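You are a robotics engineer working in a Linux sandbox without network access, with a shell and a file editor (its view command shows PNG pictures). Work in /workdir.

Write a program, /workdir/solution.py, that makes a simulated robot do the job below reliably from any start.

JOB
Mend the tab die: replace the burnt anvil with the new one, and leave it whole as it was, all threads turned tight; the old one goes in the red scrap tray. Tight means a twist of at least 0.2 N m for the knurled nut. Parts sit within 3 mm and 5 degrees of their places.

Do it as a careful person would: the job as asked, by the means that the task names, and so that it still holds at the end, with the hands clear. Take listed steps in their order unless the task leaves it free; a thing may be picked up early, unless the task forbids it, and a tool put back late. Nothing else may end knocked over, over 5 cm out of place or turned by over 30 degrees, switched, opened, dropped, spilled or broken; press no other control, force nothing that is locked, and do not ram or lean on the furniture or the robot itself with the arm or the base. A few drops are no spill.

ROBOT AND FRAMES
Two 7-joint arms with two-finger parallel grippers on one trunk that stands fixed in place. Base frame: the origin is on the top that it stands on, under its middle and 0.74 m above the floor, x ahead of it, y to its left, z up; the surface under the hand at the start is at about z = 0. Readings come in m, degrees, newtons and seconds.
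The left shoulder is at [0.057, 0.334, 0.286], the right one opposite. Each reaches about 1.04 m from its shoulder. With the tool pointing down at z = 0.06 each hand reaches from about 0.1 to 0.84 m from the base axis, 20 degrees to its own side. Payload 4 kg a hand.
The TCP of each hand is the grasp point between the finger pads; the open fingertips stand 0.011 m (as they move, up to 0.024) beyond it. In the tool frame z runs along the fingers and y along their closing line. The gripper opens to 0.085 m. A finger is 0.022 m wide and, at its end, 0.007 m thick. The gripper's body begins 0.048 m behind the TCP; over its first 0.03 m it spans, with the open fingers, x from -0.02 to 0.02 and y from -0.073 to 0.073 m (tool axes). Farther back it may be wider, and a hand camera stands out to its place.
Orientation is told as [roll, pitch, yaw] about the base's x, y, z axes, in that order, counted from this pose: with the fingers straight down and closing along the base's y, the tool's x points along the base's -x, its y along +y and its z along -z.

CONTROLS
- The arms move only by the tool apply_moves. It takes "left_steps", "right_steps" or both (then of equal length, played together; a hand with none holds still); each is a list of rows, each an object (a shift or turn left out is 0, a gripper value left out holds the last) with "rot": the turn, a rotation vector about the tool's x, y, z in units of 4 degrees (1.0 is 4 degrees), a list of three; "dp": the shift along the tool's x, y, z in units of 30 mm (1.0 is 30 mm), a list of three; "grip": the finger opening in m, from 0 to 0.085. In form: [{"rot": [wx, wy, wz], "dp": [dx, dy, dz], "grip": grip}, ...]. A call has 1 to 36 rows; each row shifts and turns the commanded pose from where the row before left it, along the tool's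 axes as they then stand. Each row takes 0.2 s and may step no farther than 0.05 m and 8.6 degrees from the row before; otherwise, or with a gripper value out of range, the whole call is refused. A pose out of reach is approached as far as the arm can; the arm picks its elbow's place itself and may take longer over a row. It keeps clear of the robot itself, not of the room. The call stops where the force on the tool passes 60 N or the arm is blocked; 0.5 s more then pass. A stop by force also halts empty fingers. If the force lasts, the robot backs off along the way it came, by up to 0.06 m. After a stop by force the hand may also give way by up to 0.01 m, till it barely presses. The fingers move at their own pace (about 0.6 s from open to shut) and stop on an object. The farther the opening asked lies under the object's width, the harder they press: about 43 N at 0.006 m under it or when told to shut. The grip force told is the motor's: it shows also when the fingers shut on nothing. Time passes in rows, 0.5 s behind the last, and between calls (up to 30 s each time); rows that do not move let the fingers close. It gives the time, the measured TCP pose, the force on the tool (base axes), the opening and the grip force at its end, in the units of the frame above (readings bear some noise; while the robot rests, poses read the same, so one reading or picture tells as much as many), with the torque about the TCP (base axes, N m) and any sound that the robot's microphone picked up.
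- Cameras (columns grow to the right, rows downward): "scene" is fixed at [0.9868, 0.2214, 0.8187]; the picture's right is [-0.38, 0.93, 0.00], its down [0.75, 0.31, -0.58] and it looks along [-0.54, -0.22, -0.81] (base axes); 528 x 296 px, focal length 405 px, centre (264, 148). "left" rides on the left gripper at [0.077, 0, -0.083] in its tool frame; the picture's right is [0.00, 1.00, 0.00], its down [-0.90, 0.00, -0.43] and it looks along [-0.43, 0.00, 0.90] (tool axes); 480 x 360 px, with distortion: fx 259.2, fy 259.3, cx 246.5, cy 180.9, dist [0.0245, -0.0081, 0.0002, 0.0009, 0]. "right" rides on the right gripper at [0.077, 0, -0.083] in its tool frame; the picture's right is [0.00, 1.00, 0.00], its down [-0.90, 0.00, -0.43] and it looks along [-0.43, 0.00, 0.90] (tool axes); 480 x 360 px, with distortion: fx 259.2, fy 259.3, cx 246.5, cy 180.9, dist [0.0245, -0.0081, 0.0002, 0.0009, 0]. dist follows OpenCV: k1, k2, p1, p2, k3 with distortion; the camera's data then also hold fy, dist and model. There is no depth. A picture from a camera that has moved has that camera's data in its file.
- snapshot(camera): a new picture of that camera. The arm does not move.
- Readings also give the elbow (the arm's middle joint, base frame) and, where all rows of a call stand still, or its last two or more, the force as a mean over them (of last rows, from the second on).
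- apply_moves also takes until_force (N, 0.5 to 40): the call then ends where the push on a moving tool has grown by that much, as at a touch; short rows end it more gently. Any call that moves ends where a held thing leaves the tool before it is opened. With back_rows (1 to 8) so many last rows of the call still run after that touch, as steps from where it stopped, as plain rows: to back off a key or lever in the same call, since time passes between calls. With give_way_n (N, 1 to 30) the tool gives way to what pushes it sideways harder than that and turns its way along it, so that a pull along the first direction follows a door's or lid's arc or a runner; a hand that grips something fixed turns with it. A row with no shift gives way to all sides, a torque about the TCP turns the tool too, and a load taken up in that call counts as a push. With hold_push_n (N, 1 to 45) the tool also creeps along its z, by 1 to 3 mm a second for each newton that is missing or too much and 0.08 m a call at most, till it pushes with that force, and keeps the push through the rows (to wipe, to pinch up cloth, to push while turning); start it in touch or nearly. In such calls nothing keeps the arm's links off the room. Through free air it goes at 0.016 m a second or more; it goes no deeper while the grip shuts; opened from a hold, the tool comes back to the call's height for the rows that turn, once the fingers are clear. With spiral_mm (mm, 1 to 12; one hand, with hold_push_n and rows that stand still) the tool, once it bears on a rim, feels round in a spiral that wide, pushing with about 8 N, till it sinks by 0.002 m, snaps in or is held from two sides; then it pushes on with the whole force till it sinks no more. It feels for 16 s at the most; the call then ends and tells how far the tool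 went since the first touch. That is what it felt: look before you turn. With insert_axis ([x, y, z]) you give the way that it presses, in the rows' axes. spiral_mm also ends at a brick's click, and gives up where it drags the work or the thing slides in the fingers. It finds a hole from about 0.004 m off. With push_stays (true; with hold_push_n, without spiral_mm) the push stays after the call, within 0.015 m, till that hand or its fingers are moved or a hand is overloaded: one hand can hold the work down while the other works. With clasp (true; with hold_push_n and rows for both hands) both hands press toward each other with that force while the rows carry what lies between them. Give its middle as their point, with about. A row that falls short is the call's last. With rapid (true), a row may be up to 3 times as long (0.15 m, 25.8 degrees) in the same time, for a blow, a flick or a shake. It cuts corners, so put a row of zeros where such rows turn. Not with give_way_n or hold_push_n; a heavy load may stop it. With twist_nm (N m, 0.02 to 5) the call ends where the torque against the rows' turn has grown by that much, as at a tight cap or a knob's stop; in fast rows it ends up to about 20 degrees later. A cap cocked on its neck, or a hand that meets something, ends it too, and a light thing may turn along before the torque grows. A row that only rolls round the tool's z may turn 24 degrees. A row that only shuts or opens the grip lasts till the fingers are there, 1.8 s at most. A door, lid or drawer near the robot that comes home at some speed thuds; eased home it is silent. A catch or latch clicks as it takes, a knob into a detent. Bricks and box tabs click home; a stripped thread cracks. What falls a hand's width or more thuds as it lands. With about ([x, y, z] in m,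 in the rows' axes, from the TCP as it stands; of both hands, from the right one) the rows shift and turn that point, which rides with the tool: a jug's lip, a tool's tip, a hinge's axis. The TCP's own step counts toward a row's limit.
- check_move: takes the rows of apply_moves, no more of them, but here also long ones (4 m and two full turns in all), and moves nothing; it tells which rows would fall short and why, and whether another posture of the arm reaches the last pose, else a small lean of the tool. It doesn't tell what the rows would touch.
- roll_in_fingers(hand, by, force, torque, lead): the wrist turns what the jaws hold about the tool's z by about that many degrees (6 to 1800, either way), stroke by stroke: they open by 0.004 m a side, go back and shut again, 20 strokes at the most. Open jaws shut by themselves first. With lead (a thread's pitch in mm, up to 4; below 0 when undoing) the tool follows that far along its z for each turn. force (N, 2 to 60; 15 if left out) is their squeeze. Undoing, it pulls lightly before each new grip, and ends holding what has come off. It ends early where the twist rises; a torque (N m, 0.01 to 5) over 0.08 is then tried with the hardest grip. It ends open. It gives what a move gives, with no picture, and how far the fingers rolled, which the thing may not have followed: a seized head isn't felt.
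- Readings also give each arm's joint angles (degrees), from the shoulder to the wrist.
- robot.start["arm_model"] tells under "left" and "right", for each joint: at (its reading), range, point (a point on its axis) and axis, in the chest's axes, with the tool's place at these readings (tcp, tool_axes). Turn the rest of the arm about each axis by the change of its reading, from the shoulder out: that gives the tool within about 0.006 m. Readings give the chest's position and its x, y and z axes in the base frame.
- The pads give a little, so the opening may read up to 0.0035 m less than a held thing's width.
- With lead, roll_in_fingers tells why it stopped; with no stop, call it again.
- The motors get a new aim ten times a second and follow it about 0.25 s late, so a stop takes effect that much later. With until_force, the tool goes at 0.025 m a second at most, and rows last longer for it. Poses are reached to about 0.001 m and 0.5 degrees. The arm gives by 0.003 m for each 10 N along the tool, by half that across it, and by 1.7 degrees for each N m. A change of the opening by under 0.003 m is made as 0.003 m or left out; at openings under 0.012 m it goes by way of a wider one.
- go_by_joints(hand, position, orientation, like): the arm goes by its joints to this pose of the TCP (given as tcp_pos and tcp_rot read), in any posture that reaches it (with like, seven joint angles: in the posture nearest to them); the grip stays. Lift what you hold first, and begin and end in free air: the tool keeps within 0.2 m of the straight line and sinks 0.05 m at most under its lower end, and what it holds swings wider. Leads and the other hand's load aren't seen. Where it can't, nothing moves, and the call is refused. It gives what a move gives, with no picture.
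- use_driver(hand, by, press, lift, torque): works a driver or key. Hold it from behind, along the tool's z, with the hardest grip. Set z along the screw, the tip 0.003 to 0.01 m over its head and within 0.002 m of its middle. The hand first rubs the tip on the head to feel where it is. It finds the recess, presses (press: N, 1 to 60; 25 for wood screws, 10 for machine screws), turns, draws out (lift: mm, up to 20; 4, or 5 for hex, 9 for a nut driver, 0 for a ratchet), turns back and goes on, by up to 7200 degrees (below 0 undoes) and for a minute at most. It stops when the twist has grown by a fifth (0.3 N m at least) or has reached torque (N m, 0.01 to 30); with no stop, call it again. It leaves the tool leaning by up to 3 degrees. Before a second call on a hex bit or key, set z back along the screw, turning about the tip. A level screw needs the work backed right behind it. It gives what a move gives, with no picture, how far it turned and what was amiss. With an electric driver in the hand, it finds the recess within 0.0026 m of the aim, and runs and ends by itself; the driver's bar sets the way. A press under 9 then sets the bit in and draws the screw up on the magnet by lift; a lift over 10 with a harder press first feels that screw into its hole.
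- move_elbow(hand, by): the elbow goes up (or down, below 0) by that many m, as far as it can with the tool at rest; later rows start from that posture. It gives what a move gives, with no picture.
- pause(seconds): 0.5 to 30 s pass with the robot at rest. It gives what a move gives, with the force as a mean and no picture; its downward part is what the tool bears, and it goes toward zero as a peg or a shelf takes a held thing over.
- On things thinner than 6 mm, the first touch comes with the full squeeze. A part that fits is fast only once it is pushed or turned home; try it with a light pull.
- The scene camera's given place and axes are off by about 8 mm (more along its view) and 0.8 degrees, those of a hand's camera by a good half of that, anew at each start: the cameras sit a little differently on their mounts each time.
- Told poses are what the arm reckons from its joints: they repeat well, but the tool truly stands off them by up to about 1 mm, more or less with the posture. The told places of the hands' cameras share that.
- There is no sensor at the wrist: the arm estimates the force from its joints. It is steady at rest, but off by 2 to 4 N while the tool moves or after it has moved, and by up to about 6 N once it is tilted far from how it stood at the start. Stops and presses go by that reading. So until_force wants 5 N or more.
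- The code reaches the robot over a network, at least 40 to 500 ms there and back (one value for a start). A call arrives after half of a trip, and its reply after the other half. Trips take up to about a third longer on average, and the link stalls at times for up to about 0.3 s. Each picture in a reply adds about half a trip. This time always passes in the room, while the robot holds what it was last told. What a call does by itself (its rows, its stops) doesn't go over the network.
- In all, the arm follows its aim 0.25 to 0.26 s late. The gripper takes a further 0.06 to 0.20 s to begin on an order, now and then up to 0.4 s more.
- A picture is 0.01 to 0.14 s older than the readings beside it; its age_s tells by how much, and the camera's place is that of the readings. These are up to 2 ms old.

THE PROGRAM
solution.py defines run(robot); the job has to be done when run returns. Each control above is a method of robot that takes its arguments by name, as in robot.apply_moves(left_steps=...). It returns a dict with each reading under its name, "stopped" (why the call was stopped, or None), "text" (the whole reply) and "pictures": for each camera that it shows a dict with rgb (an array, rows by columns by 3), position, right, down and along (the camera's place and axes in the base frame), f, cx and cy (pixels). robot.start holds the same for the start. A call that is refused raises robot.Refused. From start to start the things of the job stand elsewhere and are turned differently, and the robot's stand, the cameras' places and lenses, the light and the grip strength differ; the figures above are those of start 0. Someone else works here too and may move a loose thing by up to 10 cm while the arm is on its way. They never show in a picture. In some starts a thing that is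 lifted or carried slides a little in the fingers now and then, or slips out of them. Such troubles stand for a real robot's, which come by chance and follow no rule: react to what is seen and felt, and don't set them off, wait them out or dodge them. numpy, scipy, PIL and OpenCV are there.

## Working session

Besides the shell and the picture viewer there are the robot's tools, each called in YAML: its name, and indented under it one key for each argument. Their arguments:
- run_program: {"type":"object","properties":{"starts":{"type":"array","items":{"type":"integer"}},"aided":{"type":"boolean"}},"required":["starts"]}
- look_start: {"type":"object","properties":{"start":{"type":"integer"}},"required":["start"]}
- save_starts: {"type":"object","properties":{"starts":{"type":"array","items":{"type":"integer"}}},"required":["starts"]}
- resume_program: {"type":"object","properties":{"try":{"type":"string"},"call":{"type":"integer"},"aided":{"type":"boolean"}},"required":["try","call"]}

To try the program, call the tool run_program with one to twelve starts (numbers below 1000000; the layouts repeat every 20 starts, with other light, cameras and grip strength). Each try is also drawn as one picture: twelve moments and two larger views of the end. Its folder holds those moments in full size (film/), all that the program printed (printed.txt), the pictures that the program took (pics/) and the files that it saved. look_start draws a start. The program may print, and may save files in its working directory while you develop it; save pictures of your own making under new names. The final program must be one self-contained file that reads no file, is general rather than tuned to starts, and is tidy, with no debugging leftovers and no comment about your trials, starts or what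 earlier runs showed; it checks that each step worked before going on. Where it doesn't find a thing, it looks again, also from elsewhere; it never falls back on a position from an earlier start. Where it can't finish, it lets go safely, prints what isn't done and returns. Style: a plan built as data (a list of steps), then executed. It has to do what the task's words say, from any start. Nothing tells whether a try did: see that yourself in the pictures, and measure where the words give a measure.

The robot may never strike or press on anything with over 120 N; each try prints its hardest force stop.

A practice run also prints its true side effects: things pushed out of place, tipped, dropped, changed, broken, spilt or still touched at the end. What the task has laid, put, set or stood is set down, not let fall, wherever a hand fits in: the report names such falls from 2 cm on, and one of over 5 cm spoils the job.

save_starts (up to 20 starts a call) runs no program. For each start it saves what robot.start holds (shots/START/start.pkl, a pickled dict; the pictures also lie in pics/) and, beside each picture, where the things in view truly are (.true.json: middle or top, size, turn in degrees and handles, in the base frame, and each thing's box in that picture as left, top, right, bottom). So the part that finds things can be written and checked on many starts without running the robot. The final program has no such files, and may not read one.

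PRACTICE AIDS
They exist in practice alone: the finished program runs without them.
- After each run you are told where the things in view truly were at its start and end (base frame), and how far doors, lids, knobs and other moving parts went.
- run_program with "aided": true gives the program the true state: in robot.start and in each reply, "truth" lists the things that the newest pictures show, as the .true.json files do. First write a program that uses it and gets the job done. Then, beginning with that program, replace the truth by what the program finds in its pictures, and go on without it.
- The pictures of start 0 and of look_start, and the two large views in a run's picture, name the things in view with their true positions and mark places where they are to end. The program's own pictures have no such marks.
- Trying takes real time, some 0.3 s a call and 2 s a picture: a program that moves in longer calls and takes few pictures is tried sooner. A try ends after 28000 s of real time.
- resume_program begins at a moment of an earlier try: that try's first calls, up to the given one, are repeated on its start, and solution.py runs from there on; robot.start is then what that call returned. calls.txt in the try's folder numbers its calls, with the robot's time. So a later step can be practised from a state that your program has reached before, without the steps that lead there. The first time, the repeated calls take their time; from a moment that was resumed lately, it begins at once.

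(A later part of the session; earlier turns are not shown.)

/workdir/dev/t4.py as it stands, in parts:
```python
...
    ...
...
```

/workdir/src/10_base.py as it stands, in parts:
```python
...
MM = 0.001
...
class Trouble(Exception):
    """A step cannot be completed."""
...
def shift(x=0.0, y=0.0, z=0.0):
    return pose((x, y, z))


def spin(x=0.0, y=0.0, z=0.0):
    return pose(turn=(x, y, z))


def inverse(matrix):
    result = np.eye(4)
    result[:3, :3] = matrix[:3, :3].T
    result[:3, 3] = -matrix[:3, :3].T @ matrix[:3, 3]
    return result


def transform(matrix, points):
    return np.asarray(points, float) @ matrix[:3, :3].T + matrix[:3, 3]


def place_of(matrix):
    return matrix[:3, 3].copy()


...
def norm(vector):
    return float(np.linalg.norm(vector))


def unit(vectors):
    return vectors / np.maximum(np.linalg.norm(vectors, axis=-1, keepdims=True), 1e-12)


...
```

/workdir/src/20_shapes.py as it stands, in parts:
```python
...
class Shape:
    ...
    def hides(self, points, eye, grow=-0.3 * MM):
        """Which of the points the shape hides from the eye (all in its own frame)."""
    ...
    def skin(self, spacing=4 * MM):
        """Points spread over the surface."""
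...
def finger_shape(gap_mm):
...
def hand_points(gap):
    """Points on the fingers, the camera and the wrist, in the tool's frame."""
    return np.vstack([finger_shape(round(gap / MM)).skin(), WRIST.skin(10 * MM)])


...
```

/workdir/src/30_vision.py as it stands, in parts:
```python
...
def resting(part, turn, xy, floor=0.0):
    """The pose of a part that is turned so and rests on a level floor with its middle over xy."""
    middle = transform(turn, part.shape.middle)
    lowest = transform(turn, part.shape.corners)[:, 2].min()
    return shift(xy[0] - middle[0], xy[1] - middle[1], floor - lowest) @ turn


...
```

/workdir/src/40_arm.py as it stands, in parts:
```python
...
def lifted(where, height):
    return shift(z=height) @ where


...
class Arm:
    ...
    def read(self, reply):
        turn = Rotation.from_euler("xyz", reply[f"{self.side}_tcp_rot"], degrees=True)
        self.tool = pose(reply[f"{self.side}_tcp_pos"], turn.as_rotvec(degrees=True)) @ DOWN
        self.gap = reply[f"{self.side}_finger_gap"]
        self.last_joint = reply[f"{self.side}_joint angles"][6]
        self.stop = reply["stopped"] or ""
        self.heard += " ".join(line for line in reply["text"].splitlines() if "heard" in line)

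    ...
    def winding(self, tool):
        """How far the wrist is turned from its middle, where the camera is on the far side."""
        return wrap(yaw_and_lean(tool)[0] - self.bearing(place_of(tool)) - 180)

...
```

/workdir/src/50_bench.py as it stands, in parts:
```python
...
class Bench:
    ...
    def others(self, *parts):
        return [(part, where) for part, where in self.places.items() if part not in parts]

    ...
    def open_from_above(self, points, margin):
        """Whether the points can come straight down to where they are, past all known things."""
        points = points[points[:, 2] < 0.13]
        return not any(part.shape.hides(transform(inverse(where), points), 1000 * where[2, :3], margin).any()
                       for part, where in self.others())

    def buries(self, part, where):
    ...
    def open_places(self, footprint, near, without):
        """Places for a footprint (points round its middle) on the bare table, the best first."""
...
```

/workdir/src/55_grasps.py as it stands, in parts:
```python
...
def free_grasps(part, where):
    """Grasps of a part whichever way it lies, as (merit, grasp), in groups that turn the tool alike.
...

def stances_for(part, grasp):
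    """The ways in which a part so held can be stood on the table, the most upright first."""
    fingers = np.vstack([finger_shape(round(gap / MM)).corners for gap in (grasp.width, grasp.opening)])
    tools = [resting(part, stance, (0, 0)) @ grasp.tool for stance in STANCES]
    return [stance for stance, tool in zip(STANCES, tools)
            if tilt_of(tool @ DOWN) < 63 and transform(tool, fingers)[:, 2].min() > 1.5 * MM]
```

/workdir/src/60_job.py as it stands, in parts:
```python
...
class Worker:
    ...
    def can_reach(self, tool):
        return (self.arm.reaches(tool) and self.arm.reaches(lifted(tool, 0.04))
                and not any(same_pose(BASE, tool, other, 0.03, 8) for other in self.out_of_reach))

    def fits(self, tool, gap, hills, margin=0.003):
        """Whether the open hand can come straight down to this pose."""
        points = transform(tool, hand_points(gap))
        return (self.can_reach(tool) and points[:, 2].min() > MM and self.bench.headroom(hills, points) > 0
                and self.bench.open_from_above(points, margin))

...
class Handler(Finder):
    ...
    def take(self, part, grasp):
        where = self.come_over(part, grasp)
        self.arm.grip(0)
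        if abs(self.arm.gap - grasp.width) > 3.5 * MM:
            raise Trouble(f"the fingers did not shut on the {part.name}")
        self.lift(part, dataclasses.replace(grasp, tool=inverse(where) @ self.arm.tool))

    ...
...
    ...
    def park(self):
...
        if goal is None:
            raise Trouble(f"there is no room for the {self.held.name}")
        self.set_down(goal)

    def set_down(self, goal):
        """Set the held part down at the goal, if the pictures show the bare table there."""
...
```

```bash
        standing = self.on_table(part) and tilt_of(where) < 2
        grasps = [grasp for grasp in handles(part)
                  if self.can_reach(self.seat_for(part, grasp, 0) @ grasp.tool) and self.can_reach(where @ grasp.tool)
                  and (self.in_seat(part, 0.008) or standing and self.fits(where @ grasp.tool, grasp.opening, hills))]
        return min(grasps, key=lambda grasp: abs(self.arm.winding(where @ grasp.tool)), default=None)

    def fetch(self, part):
        """Take a part by a handle, after shifting it or standing it up if that is needed."""
        for _ in range(5):
            self.find(part)
            grasp = self.best_handle(part)
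            if grasp is not None:
                return self.take(part, grasp)
            self.rearrange(part)
        raise Trouble(f"the {part.name} cannot be brought into a good position")

    def rearrange(self, part):
        """Take a part as it lies and put it on the open table, as nearly upright as the hand can."""
        where, hills = self.bench.places[part], self.bench.hills()
        groups = list(free_grasps(part, where))
        for slack, margin in ((0.016, 0.003), (0.008, 0.0012)):
            choices = []
            for group in groups:
                rated = {}
                for merit, grasp in group:
                    grasp = dataclasses.replace(grasp, slack=slack)
                    uprightness = max((round(stance[2, 2]) for stance in stances_for(part, grasp)), default=None)
                    if uprightness not in (None, *rated) and self.fits(where @ grasp.tool, grasp.opening, hills, margin):
                        rated[uprightness] = (merit + 0.7 * uprightness, grasp)
                choices += rated.values()
            for _, grasp in sorted(choices, key=lambda item: -item[0])[:12]:
                for goal in itertools.islice(self.table_places(part, grasp), 3):
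                    pick, down = where @ grasp.tool, goal @ grasp.tool
                    if self.arm.can_follow([lifted(pick, 0.05), pick, lifted(pick, 0.1), lifted(down, 0.1), down]):
                        self.take(part, grasp)
                        return self.set_down(goal)
        raise Trouble(f"the hand finds no way to the {part.name}")

    def table_places(self, part, grasp):
        """Poses on the free table for a part so held, if possible turned as it is in the die."""
        hills = self.bench.hills()
        for stance in stances_for(part, grasp)[:1]:
            turns = {yaw: self.die @ spin(z=yaw) @ stance for yaw in range(0, 360, 45)}
            for yaw in sorted(turns, key=lambda yaw: abs(self.arm.winding(turns[yaw] @ grasp.tool))
                              + 60 * bool(yaw % part.repeat)):
                turn = resting(part, turns[yaw], (0, 0))
                hand = transform(turn @ grasp.tool, hand_points(grasp.opening))
                footprint = np.vstack([transform(turn, part.shape.skin(0.01)), hand[hand[:, 2] < 0.03][::10]])
                for xy in self.bench.open_places(footprint, place_of(self.die), part)[:300]:
                    goal = shift(*xy) @ turn
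                    if 0.33 < norm(xy - self.arm.shoulder[:2]) < 0.68 and self.fits(goal @ grasp.tool, grasp.opening, hills):
                        yield goal
                        break

    def park(self):
        goal = next(self.table_places(self.held, self.grasp), None)
        if goal is None:
            raise Trouble(f"there is no room for the {self.held.name}")
        self.set_down(goal)

    def set_down(self, goal):
        """Set the held part down at the goal, if the pictures show the bare table there."""
        outline = transform(goal, self.held.shape.skin()) * [1, 1, 0]
        ground = np.vstack([outline + 0.008 * side for side in circle(4)])

        def ground_is_bare():
            view = self.check_grasp()
            bare = view.share("table", ground, view.cover(view.fingers + [(self.held, self.held_pose(view.tool))], 6))
            return bare is None or bare > 0.7

        self.hover(lifted(goal @ self.grasp.tool, 0.025))
        if ground_is_bare():
            left = self.feel_down(goal @ self.grasp.tool, 0.012, 8)
            if left < 2.5 * MM or left < 0.015 and ground_is_bare():
                return self.release(goal)
        self.bench.forget(place_of(goal))
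        raise Trouble(f"the place for the {self.held.name} is no longer free")

    def lower_into_seat(self, part, winding=0, proud=0.0):
        """Lower the held part into its seat, or until it stands `proud` of it; gives the seat."""
        self.hover(self.seat_for(part, self.grasp, winding) @ self.grasp.tool)
        self.check_grasp()
        seat = self.seat_for(part, self.grasp, winding)
        left = self.feel_down(seat @ self.grasp.tool, 0.004, 10)
        if left > proud + 2 * MM or part is NUT:
            self.arm.feel_round()
            self.check_hold()
            self.check_grasp()
            if self.held_pose()[2, 3] - seat[2, 3] > proud + 2.5 * MM:
                self.park()
                self.bench.suppose(part, self.bench.places[part])
                raise Trouble(f"the {part.name} does not go into its seat")
        return seat

    def check_seat(self, part):
        self.bench.suppose(part, self.seats[part])
        self.find(part)
        if not self.in_seat(part):
            raise Trouble(f"the {part.name} does not sit in its place")
        self.bench.put(part, self.seats[part])


# ---------------------------------------------------------------------------
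# The steps of the job. Each starts from whatever a failed attempt has left.
# ---------------------------------------------------------------------------

NUT_PITCH, NUT_STROKE, NUT_TORQUE = 1.0, 230, 0.45
NUT_TRAVEL, BAR_SNAP = 0.0065, 0.005


class Job(Handler):
    def take_off(self, part):
        """Lift a part off the die and stand it on the table."""
        if self.held is None:
            self.find(part)
            if self.on_table(part):
                return
            if part is NUT and self.in_seat(NUT, 0.012, 8):
                self.undo_nut()
            elif self.best_handle(part):
                self.take(part, self.best_handle(part))
            else:
                return self.rearrange(part)
        self.park()

    def turn_nut(self, angle, end, **options):
        """Turn the nut, a stroke of the wrist at a time, until the robot tells of this end."""
        lowest = self.seats[NUT] @ NUT.handle(0)
        for _ in range(16):
            height = np.clip(self.arm.tool[2, 3] - lowest[2, 3], 0, NUT_TRAVEL + MM)
            self.move(self.arm.pointing(place_of(lowest) + height * UP, angle / 2))
            self.arm.roll(angle, lead=math.copysign(NUT_PITCH, angle), **options)
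            if end in self.arm.stop:
                return
            if self.arm.gap < NUT.width * MM:
                raise Trouble("the nut is not between the fingers")
        raise Trouble("the nut turns without end")

    def undo_nut(self):
        where = self.bench.places[NUT]
        tool = self.arm.pointing(place_of(where @ NUT.handle(0)))
        self.come_over(NUT, Grasp(inverse(where) @ tool, NUT.width * MM))
        self.turn_nut(-NUT_STROKE, "come off", force=30)
        self.lift(NUT, handles(NUT)[0])

    def scrap(self, part):
        """Put a part down in the tray."""
        if self.held is None:
            if self.tray_is_filled():
                self.bench.places.pop(part, None)
                return
            self.fetch(part)
        goal = self.tray_place(part)
        self.hover(lifted(goal @ self.grasp.tool, 0.035))
        self.confirm(TRAY)
        if self.feel_down(goal @ self.grasp.tool, 0.008, 8) > 0.014:
            raise Trouble(f"the {part.name} met something on its way down")
        self.confirm(TRAY)
        self.release(goal)
        if not self.tray_is_filled():
            raise Trouble(f"the {part.name} is not to be seen in the tray")

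    def tray_place(self, part):
        """A place on the tray's floor that the hand reaches with as little lean as may be."""
        tray, hills = self.find(TRAY), self.bench.hills()
        inward = unit((self.arm.shoulder - place_of(tray)) * [1, 1, 0])
        for lean, nearer, winding in itertools.product(range(0, 50, 6), (0, 0.01, 0.02), (0, 35, -35, 70, -70)):
            xy = place_of(tray) + nearer * inward
            goal = resting(part, self.held_pose(self.arm.pointing(xy, winding, lean)), xy, 4 * MM)
            if self.fits(goal @ self.grasp.tool, self.grasp.opening, hills, 0.005):
                return goal
        raise Trouble("the tray is out of reach")

    def tray_is_filled(self):
        """Whether something dark lies in the tray."""
        tray, view = self.find(TRAY), self.views[-1]
        inside = view.cover([(TRAY_INSIDE, tray)]) & ~view.cover(view.fingers, 4)
        return (inside & view.colours["dark"]).sum() > 0.12 * view.area([(BURNT, tray)])

    def refit(self, part):
        """Put a part into its seat in the die."""
        if self.held is None:
            if part in self.bench.doubtful and self.find(part) is not None and self.in_seat(part):
                return
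            self.fetch(part)
        self.release(self.lower_into_seat(part))
        self.check_seat(part)

    def screw_on(self, part):
        """Start the nut on its stud and turn it tight; one left half on is first undone again."""
        if self.held is None and self.in_seat(part, 0.02, 180):
            self.find(part)
            if self.in_seat(part, 0.012, 8):
                self.undo_nut()
        if self.held is None:
            self.fetch(part)
        self.lower_into_seat(part, NUT_STROKE / 2, proud=NUT_TRAVEL)
        self.held = None
        self.bench.suppose(part, self.seats[part])
        self.turn_nut(NUT_STROKE, "torque asked", force=20, torque=NUT_TORQUE)
        self.rise(0.035)
        self.check_seat(part)

    def snap_on(self, part):
        """Set the bar on the pillars and press it until it snaps."""
        if self.held is None:
            self.fetch(part)
        seat = self.lower_into_seat(part, proud=BAR_SNAP)
        self.move(lifted(seat @ self.grasp.tool, -0.016), step=0.002, until_force=40)
        if "snap" not in self.arm.heard:
            self.arm.press(45)
        self.release(seat)
        self.check_seat(part)

    def stand_clear(self):
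        """Draw the hand well back, and see from there that the die is whole."""
        view = self.look_at(place_of(self.die), 0, 0.25)
        if fit([view], whole_die(self.die), "xy", (3, 1.5))[1] < 0.4:
            raise Trouble("the die does not look whole")

    def recover(self):
        """Get the hand into free air, with what it holds."""
        if self.bench is not None:
            if self.held is None:
                self.arm.grip(min(self.arm.gap + 0.012, WIDE))
            self.rise(0.03)

    def let_go(self):
        """Put down what the hand still holds, on a free place or else just where it is."""
        if self.held is not None:
            try:
                self.park()
            except (Trouble, self.robot.Refused):
                if self.held is not None:
                    self.arm.move(lifted(self.arm.tool, -self.arm.tool[2, 3]), step=0.004, until_force=8)
                    self.release(self.held_pose())
        if self.bench is not None:
            self.rise(0.1)
EOF
cat > src/70_plan.py <<'EOF'


PLAN = [
    ("find the die", Job.survey),
    ("find the new anvil", Job.find, NEW),
    ("find the scrap tray", Job.find, TRAY),
    ("take off the stop bar", Job.take_off, BAR),
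    ("take off the upper shoe", Job.take_off, SHOE),
    ("undo the knurled nut", Job.take_off, NUT),
    ("take off the keeper plate", Job.take_off, KEEPER),
    ("tell the burnt anvil from the sound one", Job.tell_anvils_apart),
    ("put the burnt anvil in the scrap tray", Job.scrap, BURNT),
    ("set the new anvil in its pocket", Job.refit, NEW),
    ("put back the keeper plate", Job.refit, KEEPER),
    ("turn the knurled nut tight", Job.screw_on, NUT),
    ("put back the upper shoe", Job.refit, SHOE),
    ("press the stop bar home", Job.snap_on, BAR),
    ("see that the burnt anvil is still in the tray", Job.scrap, BURNT),
    ("take the hand clear", Job.stand_clear),
]
ATTEMPTS = 4


def attempt(job, title, action, *arguments):
    """Carry out one step, again after any trouble; True once it has worked."""
    for count in range(ATTEMPTS):
        try:
            if count:
                job.recover()
            action(job, *arguments)
            return True
        except (Trouble, job.robot.Refused) as trouble:
            print(f"{title}: {trouble}")
    return False


def run(robot):
    job = Job(robot)
    for index, step in enumerate(PLAN):
        if not attempt(job, *step):
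            attempt(job, "let go", Job.let_go)
            print("Not done: " + "; ".join(title for title, *_ in PLAN[index:]) + ".")
            return
    print("The die is mended.")
EOF
python - <<'EOF'
def edit(p,*pairs):
    s=open(p).read()
    for a,b in pairs:
        assert a in s, a
        s=s.replace(a,b)
    open(p,'w').write(s)
edit('src/10_base.py',('import functools','import dataclasses\nimport functools'),('from dataclasses import dataclass\n',''),
 ('DOWN = spin(y=180)','DOWN = spin(y=180)\nSTANCES = (spin(), spin(x=90), spin(y=90), spin(x=-90), spin(y=-90), spin(x=180))'))
edit('src/20_shapes.py',('@dataclass(','@dataclasses.dataclass('),('TRAY_FLOOR = Part("tray floor"','TRAY_INSIDE = Part("inside of the tray"'),
 ('''    repeat: int = 360           # it looks the same after this turn about its z
''','''    repeat: int = 360           # it looks the same after this turn about its z
    stances: tuple = STANCES[:1]    # how it is likely to lie on the table
'''),
 ('''def anvil_shape():
    return Shape([(-7, 7, -10, 10, 0, 16), (-4, 4, -6, 6, 16, 27.5)])
''','''def anvil(name, colour):
    return Part(name, Shape([(-7, 7, -10, 10, 0, 16), (-4, 4, -6, 6, 16, 27.5)]), colour,
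                width=12, depth=17.5, repeat=180, stances=STANCES[:3] + STANCES[5:])
'''),
 ('''NEW, SOUND = (Part(name, anvil_shape(), "grey", width=12, depth=17.5, repeat=180)
              for name in ("new anvil", "sound anvil"))
BURNT = Part("burnt anvil", anvil_shape(), "black", width=12, depth=17.5, repeat=180)
''','''NEW, SOUND, BURNT = anvil("new anvil", "grey"), anvil("sound anvil", "grey"), anvil("burnt anvil", "black")
'''))
edit('src/30_vision.py',('@dataclass\n','@dataclasses.dataclass\n'),('UPRIGHT = spin()\nSTANCES = (UPRIGHT, spin(x=90), spin(y=90), spin(x=-90), spin(y=-90), spin(x=180))\n',''),
 ('def sightings(view, part, others, stances=(UPRIGHT,), floor=0.0, company=()):','def sightings(view, part, others, floor=0.0, company=()):'),('for stance in stances:','for stance in part.stances:'))
edit('src/55_grasps.py',('@dataclass\n','@dataclasses.dataclass\n'))
edit('src/60_job.py',(', part.stances)',')'))
edit('src/40_arm.py',('''    def roll(self''','''    def feel_round(self):
        """Push lightly and feel round in a small spiral, until what is held sinks into its hole."""
        self.play([{"dp": [0, 0, 0]}] * 3, hold_push_n=10, spiral_mm=4)

    def press(self, force):
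        self.play([{"dp": [0, 0, 0]}] * 12, hold_push_n=force)

    def roll(self'''))
edit('dev/hooks.py',("for w in ('heard', 'reach', 'rolled', 'spiral', 'sank'))]","for w in ('heard', 'reach', 'rolled', 'spiral', 'sank', 'felt', 'touch'))]"),
 ("(r['stopped'] or '')[:90], *ex)","(r['stopped'] or '')[:90], *ex, *([r['text'][:700].replace('\\n', ' | ')] if 'spiral_mm' in kw else []))"),
 ("    _p(f'    judge","    if axes != 'z' and (s > 0.5 or len(views) == 1): _p(f'    judge"),
 ("    _bi.print(*a); _p('PRINT', *a)","    _bi.print(str(a[0])[:110]); _p('PRINT', *a)"))
EOF
./build.sh hooks; cat > dev/t4.py <<'EOF'
exec(open('/workdir/dev/t3.py').read().split("if __name__")[0])
import types
class FakeArm(Arm):
    def __init__(s):
        s.side='left'; s.sign=1; s.shoulder=np.array([0.057,0.334,0.286]); s.gap=0.085
    def can_follow(s, t): return True
def plan(run, i, part, where):
    e = next(logs(run))[1][i]
    job = Job(None); job.arm = FakeArm(); job.die = e['places']['die base']; job.bench = Bench(place_of(job.die)); job.bench.bare[:] = 1
    for n, w in e['places'].items(): job.bench.put(P[n], w)
    job.bench.put(POSTS, job.die); w = job.die @ where; job.bench.put(part, w)
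    def take(p, g):
        t = inverse(job.die) @ w @ g.tool
        print('  take width %.1f slack %.0f' % (g.width * 1000, g.slack * 1000), 'tips', transform(t, [0, 0, tip_length(g.width)]) * 1000, 'z', t[:3, 2], 'y', t[:3, 1]); job.g = g
    job.take = take; job.set_down = lambda goal: print('  down tilt', round(tilt_of(goal)), 'lean', round(tilt_of(goal @ job.g.tool @ DOWN)), place_of(goal))
    t0 = time.time()
    try: job.rearrange(part)
    except Trouble as t: print('  ', t)
    print('  time %.1f' % (time.time() - t0))
mid = np.array([0, 0, 0.01375])
for name, c, t in [('tilt -y', (-11, -5, 40), spin(x=52)), ('tilt +y', (-11, 5, 40), spin(x=-52)), ('tilt -x', (-16, 0, 38), spin(y=-48)), ('tilt +x', (-8, 0, 39), spin(y=20)),
                   ('on plate', (-40, 20, 27.5), spin(z=30) @ spin(y=90)), ('beside holder', (-11, -26, 27.5), spin(z=10) @ spin(y=90)), ('table lying', (-100, -90, 7), spin(z=70) @ spin(y=90)),
                   ('table lying x', (-100, -90, 10), spin(z=20) @ spin(x=90)), ('upside', (-100, -90, 13.75), spin(x=180))]:
    print(name); plan('017_start3', 33, BURNT, shift(*np.array(c) * MM) @ t @ shift(*-mid))
EOF
python dev/t4.py
```

```text
1567 solution.py
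tilt -y
  take width 8.0 slack 16 tips [-11.   -19.46  39.35] z [ 0.    0.5  -0.87] y [ 1. -0.  0.]
  down tilt 0 lean 22 [0.41 0.02 0.  ]
  time 11.5
tilt +y
  take width 8.0 slack 8 tips [-11.     6.47  46.85] z [-0.   -0.5  -0.87] y [ 1. -0. -0.]
  down tilt 0 lean 22 [ 0.43 -0.01  0.  ]
  time 21.8
tilt -x
  take width 12.0 slack 16 tips [-23.73   0.    43.15] z [ 0. -0. -1.] y [-0.  1.  0.]
  down tilt 0 lean 48 [0.43 0.   0.  ]
  time 23.6
tilt +x
  take width 12.0 slack 16 tips [-9.97  0.   42.6 ] z [ 0.  0. -1.] y [-0.  1. -0.]
  down tilt 0 lean 20 [0.41 0.   0.  ]
  time 15.6
on plate
  take width 20.0 slack 8 tips [-48.18  15.28  33.1 ] z [-0.43 -0.25 -0.87] y [ 0.5  -0.87 -0.  ]
  down tilt 90 lean 30 [0.41 0.   0.01]
  time 29.9
beside holder
  take width 27.5 slack 8 tips [-10.85 -26.87  28.71] z [-0.1   0.58 -0.81] y [-0.98 -0.17  0.  ]
  down tilt 90 lean 36 [0.36 0.08 0.01]
  time 18.6
table lying
  take width 20.0 slack 16 tips [-101.97  -95.4     2.5 ] z [ 0.  0. -1.] y [-0.94  0.34 -0.  ]
  down tilt 90 lean 0 [0.42 0.   0.01]
  time 8.0
table lying x
  take width 14.0 slack 16 tips [-100.82  -87.74    9.8 ] z [-0.17  0.47 -0.87] y [-0.94 -0.34  0.  ]
  down tilt 0 lean 60 [0.4 0.2 0. ]
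  time 14.8
upside
  take width 14.0 slack 16 tips [-100.   -91.1   15.4] z [-0.    0.5  -0.87] y [-1. -0. -0.]
  down tilt 90 lean 60 [0.4  0.22 0.01]
  time 29.9
```

```bash
cd /workdir && cat > dev/ed.py <<'EOF'
def edit(p,*pairs):
    p='/workdir/'+p; s=open(p).read()
    for a,b in pairs:
        if isinstance(a,tuple):
            i=s.index(a[0]); j=s.index(a[1],i); s=s[:i]+b+s[j:]
        else:
            assert a in s, a
            s=s.replace(a,b)
    open(p,'w').write(s)
EOF
python - <<'EOF'
exec(open('/workdir/dev/ed.py').read())
edit('src/55_grasps.py',(('def stances_for','    return [stance for stance, tool'),'XXX'))
s=open('src/55_grasps.py').read(); s=s[:s.index('XXX')]+'''def stance_for(part, grasp):
    """The most upright way in which a part so held can be stood on the table, or None."""
    fingers = transform(grasp.tool, np.vstack([finger_shape(round(gap / MM)).corners
                                               for gap in (grasp.width, grasp.opening)]))
    for stance in STANCES:
        up = stance[2, :3]
        if -grasp.tool[:3, 2] @ up > 0.45 and (fingers @ up).min() > (part.shape.corners @ up).min() + 1.5 * MM:
            return stance
    return None
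'''
open('src/55_grasps.py','w').write(s)
edit('src/60_job.py',(('    def rearrange(','    def park('),'''    def rearrange(self, part):
        """Take a part as it lies and put it on the open table, as nearly upright as the hand can."""
        where = self.bench.places[part]
        groups = [group for group in free_grasps(part, where) if group and self.can_reach(where @ group[0][1].tool)]
        for slack, margin in ((0.016, 0.003), (0.008, 0.0012)):
            choices = [choice for group in groups for choice in self.usable(part, group, slack, margin)]
            for _, grasp in sorted(choices, key=lambda item: -item[0])[:12]:
                for goal in itertools.islice(self.table_places(part, grasp), 3):
                    pick, down = where @ grasp.tool, goal @ grasp.tool
                    if self.arm.can_follow([lifted(pick, 0.05), pick, lifted(pick, 0.1), lifted(down, 0.1), down]):
                        self.take(part, grasp)
                        return self.set_down(goal)
        raise Trouble(f"the hand finds no way to the {part.name}")

    def usable(self, part, group, slack, margin):
        """Of a group of grasps, the best that has room for each stance it leads to, as (merit, grasp)."""
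        where, hills, best = self.bench.places[part], self.bench.hills(), {}
        for merit, grasp in group:
            grasp = dataclasses.replace(grasp, slack=slack)
            stance = stance_for(part, grasp)
            uprightness = None if stance is None else round(stance[2, 2])
            if uprightness not in (None, *best) and self.fits(where @ grasp.tool, grasp.opening, hills, margin):
                best[uprightness] = merit + 0.7 * uprightness, grasp
        return best.values()

    def table_places(self, part, grasp):
        """Poses on the free table for a part so held, the handiest first."""
        stance, hills = stance_for(part, grasp), self.bench.hills()
        inward = unit((self.arm.shoulder - place_of(self.die)) * [1, 1, 0])

        def awkwardness(yaw):
            """It is best turned as in the die, and if on its side, with its top towards the arm."""
            turn = self.die @ spin(z=yaw) @ stance
            return abs(self.arm.winding(turn @ grasp.tool)) + 60 * bool(yaw % part.repeat) - 150 * turn[:3, 2] @ inward

        for yaw in [] if stance is None else sorted(range(0, 360, 45), key=awkwardness):
            turn = resting(part, self.die @ spin(z=yaw) @ stance, (0, 0))
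            hand = transform(turn @ grasp.tool, hand_points(grasp.opening))
            footprint = np.vstack([transform(turn, part.shape.skin(0.01)), hand[hand[:, 2] < 0.03][::10]])
            goals = [shift(*xy) @ turn for xy in self.bench.open_places(footprint, place_of(self.die), part)
                     if 0.33 < norm(xy - self.arm.shoulder[:2]) < 0.68]
            yield from itertools.islice((goal for goal in goals[:300]
                                         if self.fits(goal @ grasp.tool, grasp.opening, hills)), 1)

'''))
edit('src/50_bench.py',('''        points = points[points[:, 2] < 0.13]
        return not any(part.shape.hides(transform(inverse(where), points), 1000 * where[2, :3], margin).any()
                       for part, where in self.others())
''','''        for part, where in self.others():
            corners = transform(where, part.shape.corners)
            near = points[((points > corners.min(0) - [0.01, 0.01, 1]) & (points < corners.max(0) + 0.01)).all(1)]
            if len(near) and part.shape.hides(transform(inverse(where), near), 1000 * where[2, :3], margin).any():
                return False
        return True
'''))
EOF
python dev/t4.py | paste - - - - | cut -c1-200; ./build.sh hooks
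```

```text
tilt -y	  take width 8.0 slack 16 tips [-11.   -19.46  39.35] z [ 0.    0.5  -0.87] y [ 1. -0.  0.]	  down tilt 0 lean 22 [0.41 0.02 0.  ]	  time 5.1
tilt +y	  take width 8.0 slack 8 tips [-11.     6.47  46.85] z [-0.   -0.5  -0.87] y [ 1. -0. -0.]	  down tilt 0 lean 22 [ 0.43 -0.01  0.  ]	  time 9.0
tilt -x	  take width 12.0 slack 16 tips [-23.73   0.    43.15] z [ 0. -0. -1.] y [-0.  1.  0.]	  down tilt 0 lean 48 [0.43 0.   0.  ]	  time 7.8
tilt +x	  take width 12.0 slack 16 tips [-9.97  0.   42.6 ] z [ 0.  0. -1.] y [-0.  1. -0.]	  down tilt 0 lean 20 [0.41 0.   0.  ]	  time 5.6
on plate	  take width 20.0 slack 8 tips [-48.18  15.28  33.1 ] z [-0.43 -0.25 -0.87] y [ 0.5  -0.87 -0.  ]	  down tilt 90 lean 30 [ 0.44 -0.01  0.01]	  time 10.8
beside holder	  take width 27.5 slack 8 tips [-10.85 -26.87  28.71] z [-0.1   0.58 -0.81] y [-0.98 -0.17  0.  ]	  down tilt 90 lean 36 [0.39 0.05 0.01]	  time 7.1
table lying	  take width 20.0 slack 16 tips [-101.97  -95.4     2.5 ] z [ 0.  0. -1.] y [-0.94  0.34 -0.  ]	  down tilt 90 lean 0 [0.42 0.   0.01]	  time 2.2
table lying x	  take width 14.0 slack 16 tips [-100.82  -87.74    9.8 ] z [-0.17  0.47 -0.87] y [-0.94 -0.34  0.  ]	  down tilt 0 lean 60 [0.4 0.2 0. ]	  time 3.2
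upside	  take width 14.0 slack 16 tips [-100.   -91.1   15.4] z [-0.    0.5  -0.87] y [-1. -0. -0.]	  down tilt 90 lean 60 [0.37 0.07 0.01]	  time 6.0
1579 solution.py
```

run_program:
  starts: [0,1,2,3,4,5,6,7,9,10,11,12]
  aided: true

```text
start 0: the program ran to its end; ended at 1289 s after 346 calls; force stops 0; side effects: none; picture: runs/018_start0/film.png
truly, at the start (base frame, m): anvil middle [0.511, 0.025, 0.038], turned -180.0 degrees; new anvil middle [0.423, -0.079, 0.014], turned -96.0 degrees; keeper plate middle [0.5, 0.041, 0.044], turned -180.0 degrees; upper die shoe middle [0.5, 0.013, 0.073], turned -180.0 degrees; knurled nut middle [0.5, 0.058, 0.055], turned -180.0 degrees; stop bar middle [0.5, 0.007, 0.096], turned 180.0 degrees; burnt anvil middle [0.489, 0.025, 0.038], turned -180.0 degrees; red scrap tray top [0.715, -0.03, 0.004], turned -177.0 degrees; die leaflet middle [0.441, -0.297, 0.133], turned 165.0 degrees; anvil holder middle [0.35, -0.065, 0.005], turned 180.0 degrees; scrap tray middle [0.715, -0.03, 0.015], turned -177.0 degrees
truly, at the end (base frame, m): keeper plate middle [0.5, 0.04, 0.044], turned -180.0 degrees; upper die shoe middle [0.5, 0.013, 0.073], turned 180.0 degrees; knurled nut middle [0.5, 0.058, 0.055], turned 76.0 degrees; stop bar middle [0.5, 0.007, 0.096], turned -180.0 degrees; burnt anvil middle [0.706, -0.024, 0.018], turned 116.0 degrees; red scrap tray top [0.715, -0.03, 0.004], turned -177.0 degrees; anvil holder middle [0.35, -0.065, 0.005], turned 180.0 degrees; scrap tray middle [0.715, -0.03, 0.015], turned -177.0 degrees; die leaflet middle [0.441, -0.297, 0.133], turned 165.0 degrees
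put the burnt anvil in the scrap tray: the burnt anvil slipped out of the fingers
turn the knurled nut tight: the knurled nut does not sit in its place
The die is mended.

start 1: the program ran to its end; ended at 829 s after 288 calls; force stops 0; side effects: none; picture: runs/018_start1/film.png
truly, at the start (base frame, m): anvil middle [0.511, 0.075, 0.038], turned -180.0 degrees; new anvil middle [0.587, 0.003, 0.014], turned 86.0 degrees; keeper plate middle [0.5, 0.091, 0.044], turned -180.0 degrees; upper die shoe middle [0.5, 0.063, 0.073], turned -180.0 degrees; knurled nut middle [0.5, 0.108, 0.055], turned -180.0 degrees; stop bar middle [0.5, 0.057, 0.096], turned 180.0 degrees; burnt anvil middle [0.489, 0.075, 0.038], turned -180.0 degrees; red scrap tray top [0.715, 0.02, 0.004], turned -177.0 degrees; anvil holder middle [0.35, -0.015, 0.005], turned 180.0 degrees; die leaflet middle [0.592, -0.294, 0.133], turned 179.0 degrees
truly, at the end (base frame, m): keeper plate middle [0.5, 0.09, 0.044], turned 0.0 degrees; upper die shoe middle [0.5, 0.063, 0.073], turned -180.0 degrees; knurled nut middle [0.5, 0.108, 0.055], turned -38.0 degrees; stop bar middle [0.5, 0.057, 0.096], turned -180.0 degrees; burnt anvil middle [0.716, 0.02, 0.018], turned 154.0 degrees; red scrap tray top [0.715, 0.02, 0.004], turned -177.0 degrees; anvil holder middle [0.35, -0.015, 0.005], turned 180.0 degrees; scrap tray middle [0.715, 0.02, 0.015], turned -177.0 degrees; die leaflet middle [0.592, -0.294, 0.133], turned 179.0 degrees
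take off the upper shoe: the upper shoe slipped out of the fingers
put back the keeper plate: the keeper plate slipped out of the fingers
The die is mended.

start 2: the program ran to its end; ended at 793 s after 252 calls; force stops 0; side effects: none; picture: runs/018_start2/film.png
truly, at the start (base frame, m): anvil middle [0.45, 0.343, 0.038], turned -135.0 degrees; new anvil middle [0.48, 0.451, 0.014], turned -115.0 degrees; keeper plate middle [0.431, 0.347, 0.044], turned -135.0 degrees; upper die shoe middle [0.45, 0.327, 0.073], turned -135.0 degrees; knurled nut middle [0.419, 0.359, 0.055], turned -135.0 degrees; stop bar middle [0.455, 0.323, 0.096], turned -135.0 degrees; burnt anvil middle [0.434, 0.328, 0.038], turned -135.0 degrees; red scrap tray top [0.633, 0.449, 0.004], turned -132.0 degrees; anvil holder middle [0.4, 0.166, 0.005], turned -135.0 degrees; die leaflet middle [0.691, 0.107, 0.133], turned -150.0 degrees
truly, at the end (base frame, m): keeper plate middle [0.432, 0.347, 0.044], turned -135.0 degrees; upper die shoe middle [0.451, 0.327, 0.073], turned -135.0 degrees; knurled nut middle [0.419, 0.359, 0.055], turned -42.0 degrees; stop bar middle [0.455, 0.323, 0.096], turned -135.0 degrees; burnt anvil middle [0.634, 0.451, 0.018], turned -169.0 degrees; red scrap tray top [0.633, 0.449, 0.004], turned -132.0 degrees; anvil holder middle [0.4, 0.166, 0.005], turned -135.0 degrees; scrap tray middle [0.633, 0.449, 0.015], turned -132.0 degrees; die leaflet middle [0.691, 0.107, 0.133], turned -150.0 degrees
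The die is mended.

start 3: the program ran to its end; ended at 970 s after 305 calls; force stops 0; side effects: none; picture: runs/018_start3/film.png
truly, at the start (base frame, m): new anvil middle [0.474, -0.117, 0.014], turned 171.0 degrees; keeper plate middle [0.55, 0.091, 0.044], turned -180.0 degrees; upper die shoe middle [0.55, 0.063, 0.073], turned -180.0 degrees; knurled nut middle [0.55, 0.108, 0.055], turned -180.0 degrees; stop bar middle [0.55, 0.057, 0.096], turned 180.0 degrees; red scrap tray top [0.765, 0.02, 0.004], turned -177.0 degrees; die leaflet middle [0.524, -0.276, 0.133], turned 174.0 degrees; anvil holder middle [0.4, -0.015, 0.005], turned 180.0 degrees
truly, at the end (base frame, m): anvil middle [0.561, 0.075, 0.038], turned -179.0 degrees; new anvil middle [0.539, 0.075, 0.038], turned -180.0 degrees; keeper plate middle [0.55, 0.091, 0.044], turned 1.0 degrees; upper die shoe middle [0.565, 0.211, 0.013], turned -180.0 degrees; knurled nut middle [0.42, 0.185, 0.013], turned -91.0 degrees; stop bar middle [0.55, -0.046, 0.007], turned 180.0 degrees; burnt anvil middle [0.767, 0.019, 0.018], turned 156.0 degrees; red scrap tray top [0.765, 0.02, 0.004], turned -177.0 degrees; die leaflet middle [0.524, -0.276, 0.133], turned 174.0 degrees; scrap tray middle [0.765, 0.02, 0.015], turned -177.0 degrees; anvil holder middle [0.4, -0.015, 0.005], turned 180.0 degrees
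take off the keeper plate: the keeper plate slipped out of the fingers
turn the knurled nut tight: the knurled nut slipped out of the fingers
turn the knurled nut tight: the nut turns without end
turn the knurled nut tight: the knurled nut slipped out of the fingers
turn the knurled nut tight: the knurled nut is nowhere to be seen
Not done: turn the knurled nut tight; put back the upper shoe; press the stop bar home; see that the burnt anv

start 4: the program ran to its end; ended at 1799 s after 392 calls; force stops 0; side effects: none; picture: runs/018_start4/film.png
truly, at the start (base frame, m): new anvil middle [0.42, -0.092, 0.007], turned 163.0 degrees; keeper plate middle [0.5, 0.041, 0.044], turned -180.0 degrees; upper die shoe middle [0.5, 0.013, 0.073], turned -180.0 degrees; knurled nut middle [0.5, 0.058, 0.055], turned -180.0 degrees; stop bar middle [0.5, 0.007, 0.096], turned 180.0 degrees; red scrap tray top [0.715, -0.03, 0.004], turned -177.0 degrees; die leaflet middle [0.51, -0.277, 0.133], turned 179.0 degrees; anvil holder middle [0.467, -0.128, 0.005], turned 168.0 degrees; scrap tray middle [0.715, -0.03, 0.015], turned -177.0 degrees
truly, at the end (base frame, m): keeper plate middle [0.5, 0.04, 0.044], turned 180.0 degrees; upper die shoe middle [0.5, 0.013, 0.073], turned -180.0 degrees; knurled nut middle [0.5, 0.058, 0.055], turned 159.0 degrees; stop bar middle [0.5, 0.007, 0.096], turned -180.0 degrees; burnt anvil middle [0.707, -0.025, 0.018], turned 116.0 degrees; red scrap tray top [0.715, -0.03, 0.004], turned -177.0 degrees; anvil holder middle [0.467, -0.128, 0.005], turned 168.0 degrees; scrap tray middle [0.715, -0.03, 0.015], turned -177.0 degrees; die leaflet middle [0.51, -0.277, 0.133], turned 179.0 degrees
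turn the knurled nut tight: the knurled nut does not sit in its place
turn the knurled nut tight: the knurled nut does not sit in its place
The die is mended.

start 5: the program ran to its end; ended at 761 s after 250 calls; force stops 0; side effects: none; picture: runs/018_start5/film.png
truly, at the start (base frame, m): new anvil middle [0.435, 0.042, 0.014], turned -172.0 degrees; keeper plate middle [0.6, 0.091, 0.044], turned -180.0 degrees; upper die shoe middle [0.6, 0.063, 0.073], turned -180.0 degrees; knurled nut middle [0.6, 0.108, 0.055], turned -180.0 degrees; stop bar middle [0.6, 0.057, 0.096], turned 180.0 degrees; red scrap tray top [0.575, -0.053, 0.004], turned 161.0 degrees; die leaflet middle [0.54, -0.252, 0.133], turned -175.0 degrees; anvil holder middle [0.45, -0.015, 0.005], turned 180.0 degrees; scrap tray middle [0.575, -0.053, 0.015], turned 161.0 degrees
truly, at the end (base frame, m): keeper plate middle [0.601, 0.091, 0.044], turned 180.0 degrees; upper die shoe middle [0.6, 0.063, 0.073], turned -180.0 degrees; knurled nut middle [0.6, 0.108, 0.055], turned -53.0 degrees; stop bar middle [0.6, 0.057, 0.096], turned 180.0 degrees; burnt anvil middle [0.573, -0.052, 0.018], turned 143.0 degrees; red scrap tray top [0.575, -0.053, 0.004], turned 161.0 degrees; scrap tray middle [0.575, -0.053, 0.015], turned 161.0 degrees; anvil holder middle [0.45, -0.015, 0.005], turned 180.0 degrees; die leaflet middle [0.54, -0.252, 0.133], turned -175.0 degrees
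The die is mended.

start 6: the program ran to its end; ended at 827 s after 252 calls; force stops 0; side effects: none; picture: runs/018_start6/film.png
truly, at the start (base frame, m): new anvil middle [0.503, -0.114, 0.014], turned 77.0 degrees; keeper plate middle [0.5, 0.041, 0.044], turned -180.0 degrees; upper die shoe middle [0.5, 0.013, 0.073], turned -180.0 degrees; knurled nut middle [0.5, 0.058, 0.055], turned -180.0 degrees; stop bar middle [0.5, 0.007, 0.096], turned 180.0 degrees; red scrap tray top [0.715, -0.03, 0.004], turned -177.0 degrees; die leaflet middle [0.54, -0.299, 0.133], turned 174.0 degrees; anvil holder middle [0.35, -0.065, 0.005], turned 180.0 degrees; scrap tray middle [0.715, -0.03, 0.015], turned -177.0 degrees
truly, at the end (base frame, m): keeper plate middle [0.5, 0.04, 0.044], turned 180.0 degrees; upper die shoe middle [0.5, 0.013, 0.073], turned -180.0 degrees; knurled nut middle [0.5, 0.058, 0.055], turned -12.0 degrees; stop bar middle [0.5, 0.007, 0.096], turned 180.0 degrees; burnt anvil middle [0.706, -0.025, 0.018], turned 116.0 degrees; red scrap tray top [0.715, -0.03, 0.004], turned -177.0 degrees; anvil holder middle [0.35, -0.065, 0.005], turned 180.0 degrees; scrap tray middle [0.715, -0.03, 0.015], turned -177.0 degrees; die leaflet middle [0.54, -0.299, 0.133], turned 174.0 degrees
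The die is mended.

start 7: the program ran to its end; ended at 778 s after 250 calls; force stops 0; side effects: none; picture: runs/018_start7/film.png
truly, at the start (base frame, m): anvil middle [0.611, 0.075, 0.038], turned -180.0 degrees; new anvil middle [0.537, 0.209, 0.014], turned -6.0 degrees; keeper plate middle [0.6, 0.091, 0.044], turned -180.0 degrees; upper die shoe middle [0.6, 0.063, 0.073], turned -180.0 degrees; knurled nut middle [0.6, 0.108, 0.055], turned -180.0 degrees; stop bar middle [0.6, 0.057, 0.096], turned 180.0 degrees; burnt anvil middle [0.589, 0.075, 0.038], turned -180.0 degrees; red scrap tray top [0.815, 0.02, 0.004], turned -177.0 degrees; anvil holder middle [0.45, -0.015, 0.005], turned 180.0 degrees; die leaflet middle [0.641, -0.211, 0.133], turned -179.0 degrees
truly, at the end (base frame, m): keeper plate middle [0.6, 0.09, 0.044], turned -179.0 degrees; upper die shoe middle [0.6, 0.063, 0.073], turned 180.0 degrees; knurled nut middle [0.6, 0.108, 0.055], turned -25.0 degrees; stop bar middle [0.6, 0.057, 0.096], turned -180.0 degrees; burnt anvil middle [0.807, 0.023, 0.018], turned 88.0 degrees; red scrap tray top [0.815, 0.02, 0.004], turned -177.0 degrees; anvil holder middle [0.45, -0.015, 0.005], turned 180.0 degrees; scrap tray middle [0.815, 0.02, 0.015], turned -177.0 degrees; die leaflet middle [0.641, -0.211, 0.133], turned -179.0 degrees
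The die is mended.

start 9: the program ran to its end; ended at 785 s after 257 calls; force stops 0; side effects: none; picture: runs/018_start9/film.png
truly, at the start (base frame, m): new anvil middle [0.418, 0.131, 0.014], turned 145.0 degrees; keeper plate middle [0.325, 0.241, 0.044], turned -135.0 degrees; upper die shoe middle [0.344, 0.221, 0.073], turned -135.0 degrees; knurled nut middle [0.313, 0.253, 0.055], turned -135.0 degrees; stop bar middle [0.349, 0.217, 0.096], turned -135.0 degrees; red scrap tray top [0.527, 0.343, 0.004], turned -132.0 degrees; die leaflet middle [0.529, -0.07, 0.133], turned -143.0 degrees; anvil holder middle [0.293, 0.06, 0.005], turned -135.0 degrees; yellow plug middle [0.659, 0.58, 0.007], turned 135.0 degrees; black plug middle [0.681, 0.532, 0.007], turned 135.0 degrees; scrap tray middle [0.527, 0.343, 0.015], turned -132.0 degrees
truly, at the end (base frame, m): keeper plate middle [0.325, 0.24, 0.044], turned -135.0 degrees; upper die shoe middle [0.344, 0.221, 0.073], turned -135.0 degrees; knurled nut middle [0.313, 0.253, 0.055], turned -34.0 degrees; stop bar middle [0.349, 0.217, 0.096], turned -135.0 degrees; burnt anvil middle [0.526, 0.341, 0.018], turned -180.0 degrees; red scrap tray top [0.527, 0.343, 0.004], turned -132.0 degrees; anvil holder middle [0.293, 0.06, 0.005], turned -135.0 degrees; scrap tray middle [0.527, 0.343, 0.015], turned -132.0 degrees; die leaflet middle [0.529, -0.07, 0.133], turned -143.0 degrees
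The die is mended.

start 10: the program ran to its end; ended at 921 s after 315 calls; force stops 0; side effects: none; picture: runs/018_start10/film.png
truly, at the start (base frame, m): anvil middle [0.611, 0.025, 0.038], turned -180.0 degrees; new anvil middle [0.713, 0.061, 0.01], turned -27.0 degrees; keeper plate middle [0.6, 0.041, 0.044], turned -180.0 degrees; upper die shoe middle [0.6, 0.013, 0.073], turned -180.0 degrees; knurled nut middle [0.6, 0.058, 0.055], turned -180.0 degrees; stop bar middle [0.6, 0.007, 0.096], turned 180.0 degrees; burnt anvil middle [0.589, 0.025, 0.038], turned -180.0 degrees; red scrap tray top [0.815, -0.03, 0.004], turned -177.0 degrees; die leaflet middle [0.506, -0.271, 0.133], turned 177.0 degrees; anvil holder middle [0.45, -0.065, 0.005], turned 180.0 degrees
truly, at the end (base frame, m): keeper plate middle [0.601, 0.041, 0.044], turned -180.0 degrees; upper die shoe middle [0.6, 0.013, 0.073], turned -180.0 degrees; knurled nut middle [0.6, 0.058, 0.055], turned -24.0 degrees; stop bar middle [0.6, 0.007, 0.096], turned 0.0 degrees; burnt anvil middle [0.817, -0.032, 0.018], turned -174.0 degrees; red scrap tray top [0.815, -0.03, 0.004], turned -177.0 degrees; anvil holder middle [0.45, -0.065, 0.005], turned 180.0 degrees; scrap tray middle [0.815, -0.03, 0.015], turned -177.0 degrees; die leaflet middle [0.506, -0.271, 0.133], turned 177.0 degrees
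press the stop bar home: the stop bar is no longer where it was
The die is mended.

start 11: the program ran to its end; ended at 758 s after 248 calls; force stops 0; side effects: none; picture: runs/018_start11/film.png
truly, at the start (base frame, m): new anvil middle [0.569, 0.234, 0.014], turned -105.0 degrees; keeper plate middle [0.6, 0.091, 0.044], turned -180.0 degrees; upper die shoe middle [0.6, 0.063, 0.073], turned -180.0 degrees; knurled nut middle [0.6, 0.108, 0.055], turned -180.0 degrees; stop bar middle [0.6, 0.057, 0.096], turned 180.0 degrees; red scrap tray top [0.815, 0.02, 0.004], turned -177.0 degrees; die leaflet middle [0.551, -0.233, 0.133], turned -163.0 degrees; anvil holder middle [0.45, -0.015, 0.005], turned 180.0 degrees
truly, at the end (base frame, m): keeper plate middle [0.601, 0.09, 0.044], turned 180.0 degrees; upper die shoe middle [0.6, 0.063, 0.073], turned -180.0 degrees; knurled nut middle [0.6, 0.108, 0.055], turned -37.0 degrees; stop bar middle [0.6, 0.057, 0.096], turned 180.0 degrees; burnt anvil middle [0.808, 0.02, 0.018], turned 87.0 degrees; red scrap tray top [0.815, 0.02, 0.004], turned -177.0 degrees; anvil holder middle [0.45, -0.015, 0.005], turned 180.0 degrees; scrap tray middle [0.815, 0.02, 0.015], turned -177.0 degrees; die leaflet middle [0.551, -0.233, 0.133], turned -163.0 degrees
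The die is mended.

start 12: the program ran to its end; ended at 826 s after 282 calls; force stops 0; side effects: none; picture: runs/018_start12/film.png
truly, at the start (base frame, m): new anvil middle [0.413, -0.051, 0.014], turned -46.0 degrees; keeper plate middle [0.5, 0.041, 0.044], turned -180.0 degrees; upper die shoe middle [0.5, 0.013, 0.073], turned -180.0 degrees; knurled nut middle [0.5, 0.058, 0.055], turned -180.0 degrees; stop bar middle [0.5, 0.007, 0.096], turned 180.0 degrees; red scrap tray top [0.537, -0.079, 0.004], turned -170.0 degrees; die leaflet middle [0.407, -0.267, 0.133], turned -176.0 degrees; anvil holder middle [0.35, -0.065, 0.005], turned 180.0 degrees; scrap tray middle [0.537, -0.079, 0.015], turned -170.0 degrees
truly, at the end (base frame, m): keeper plate middle [0.5, 0.04, 0.044], turned -179.0 degrees; upper die shoe middle [0.5, 0.013, 0.073], turned 180.0 degrees; knurled nut middle [0.5, 0.058, 0.055], turned -11.0 degrees; stop bar middle [0.5, 0.007, 0.096], turned 180.0 degrees; burnt anvil middle [0.537, -0.08, 0.018], turned 139.0 degrees; red scrap tray top [0.537, -0.079, 0.004], turned -170.0 degrees; scrap tray middle [0.537, -0.079, 0.015], turned -170.0 degrees; anvil holder middle [0.35, -0.065, 0.005], turned 180.0 degrees; die leaflet middle [0.407, -0.267, 0.133], turned -176.0 degrees
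take off the upper shoe: the upper shoe slipped out of the fingers
The die is mended.
```

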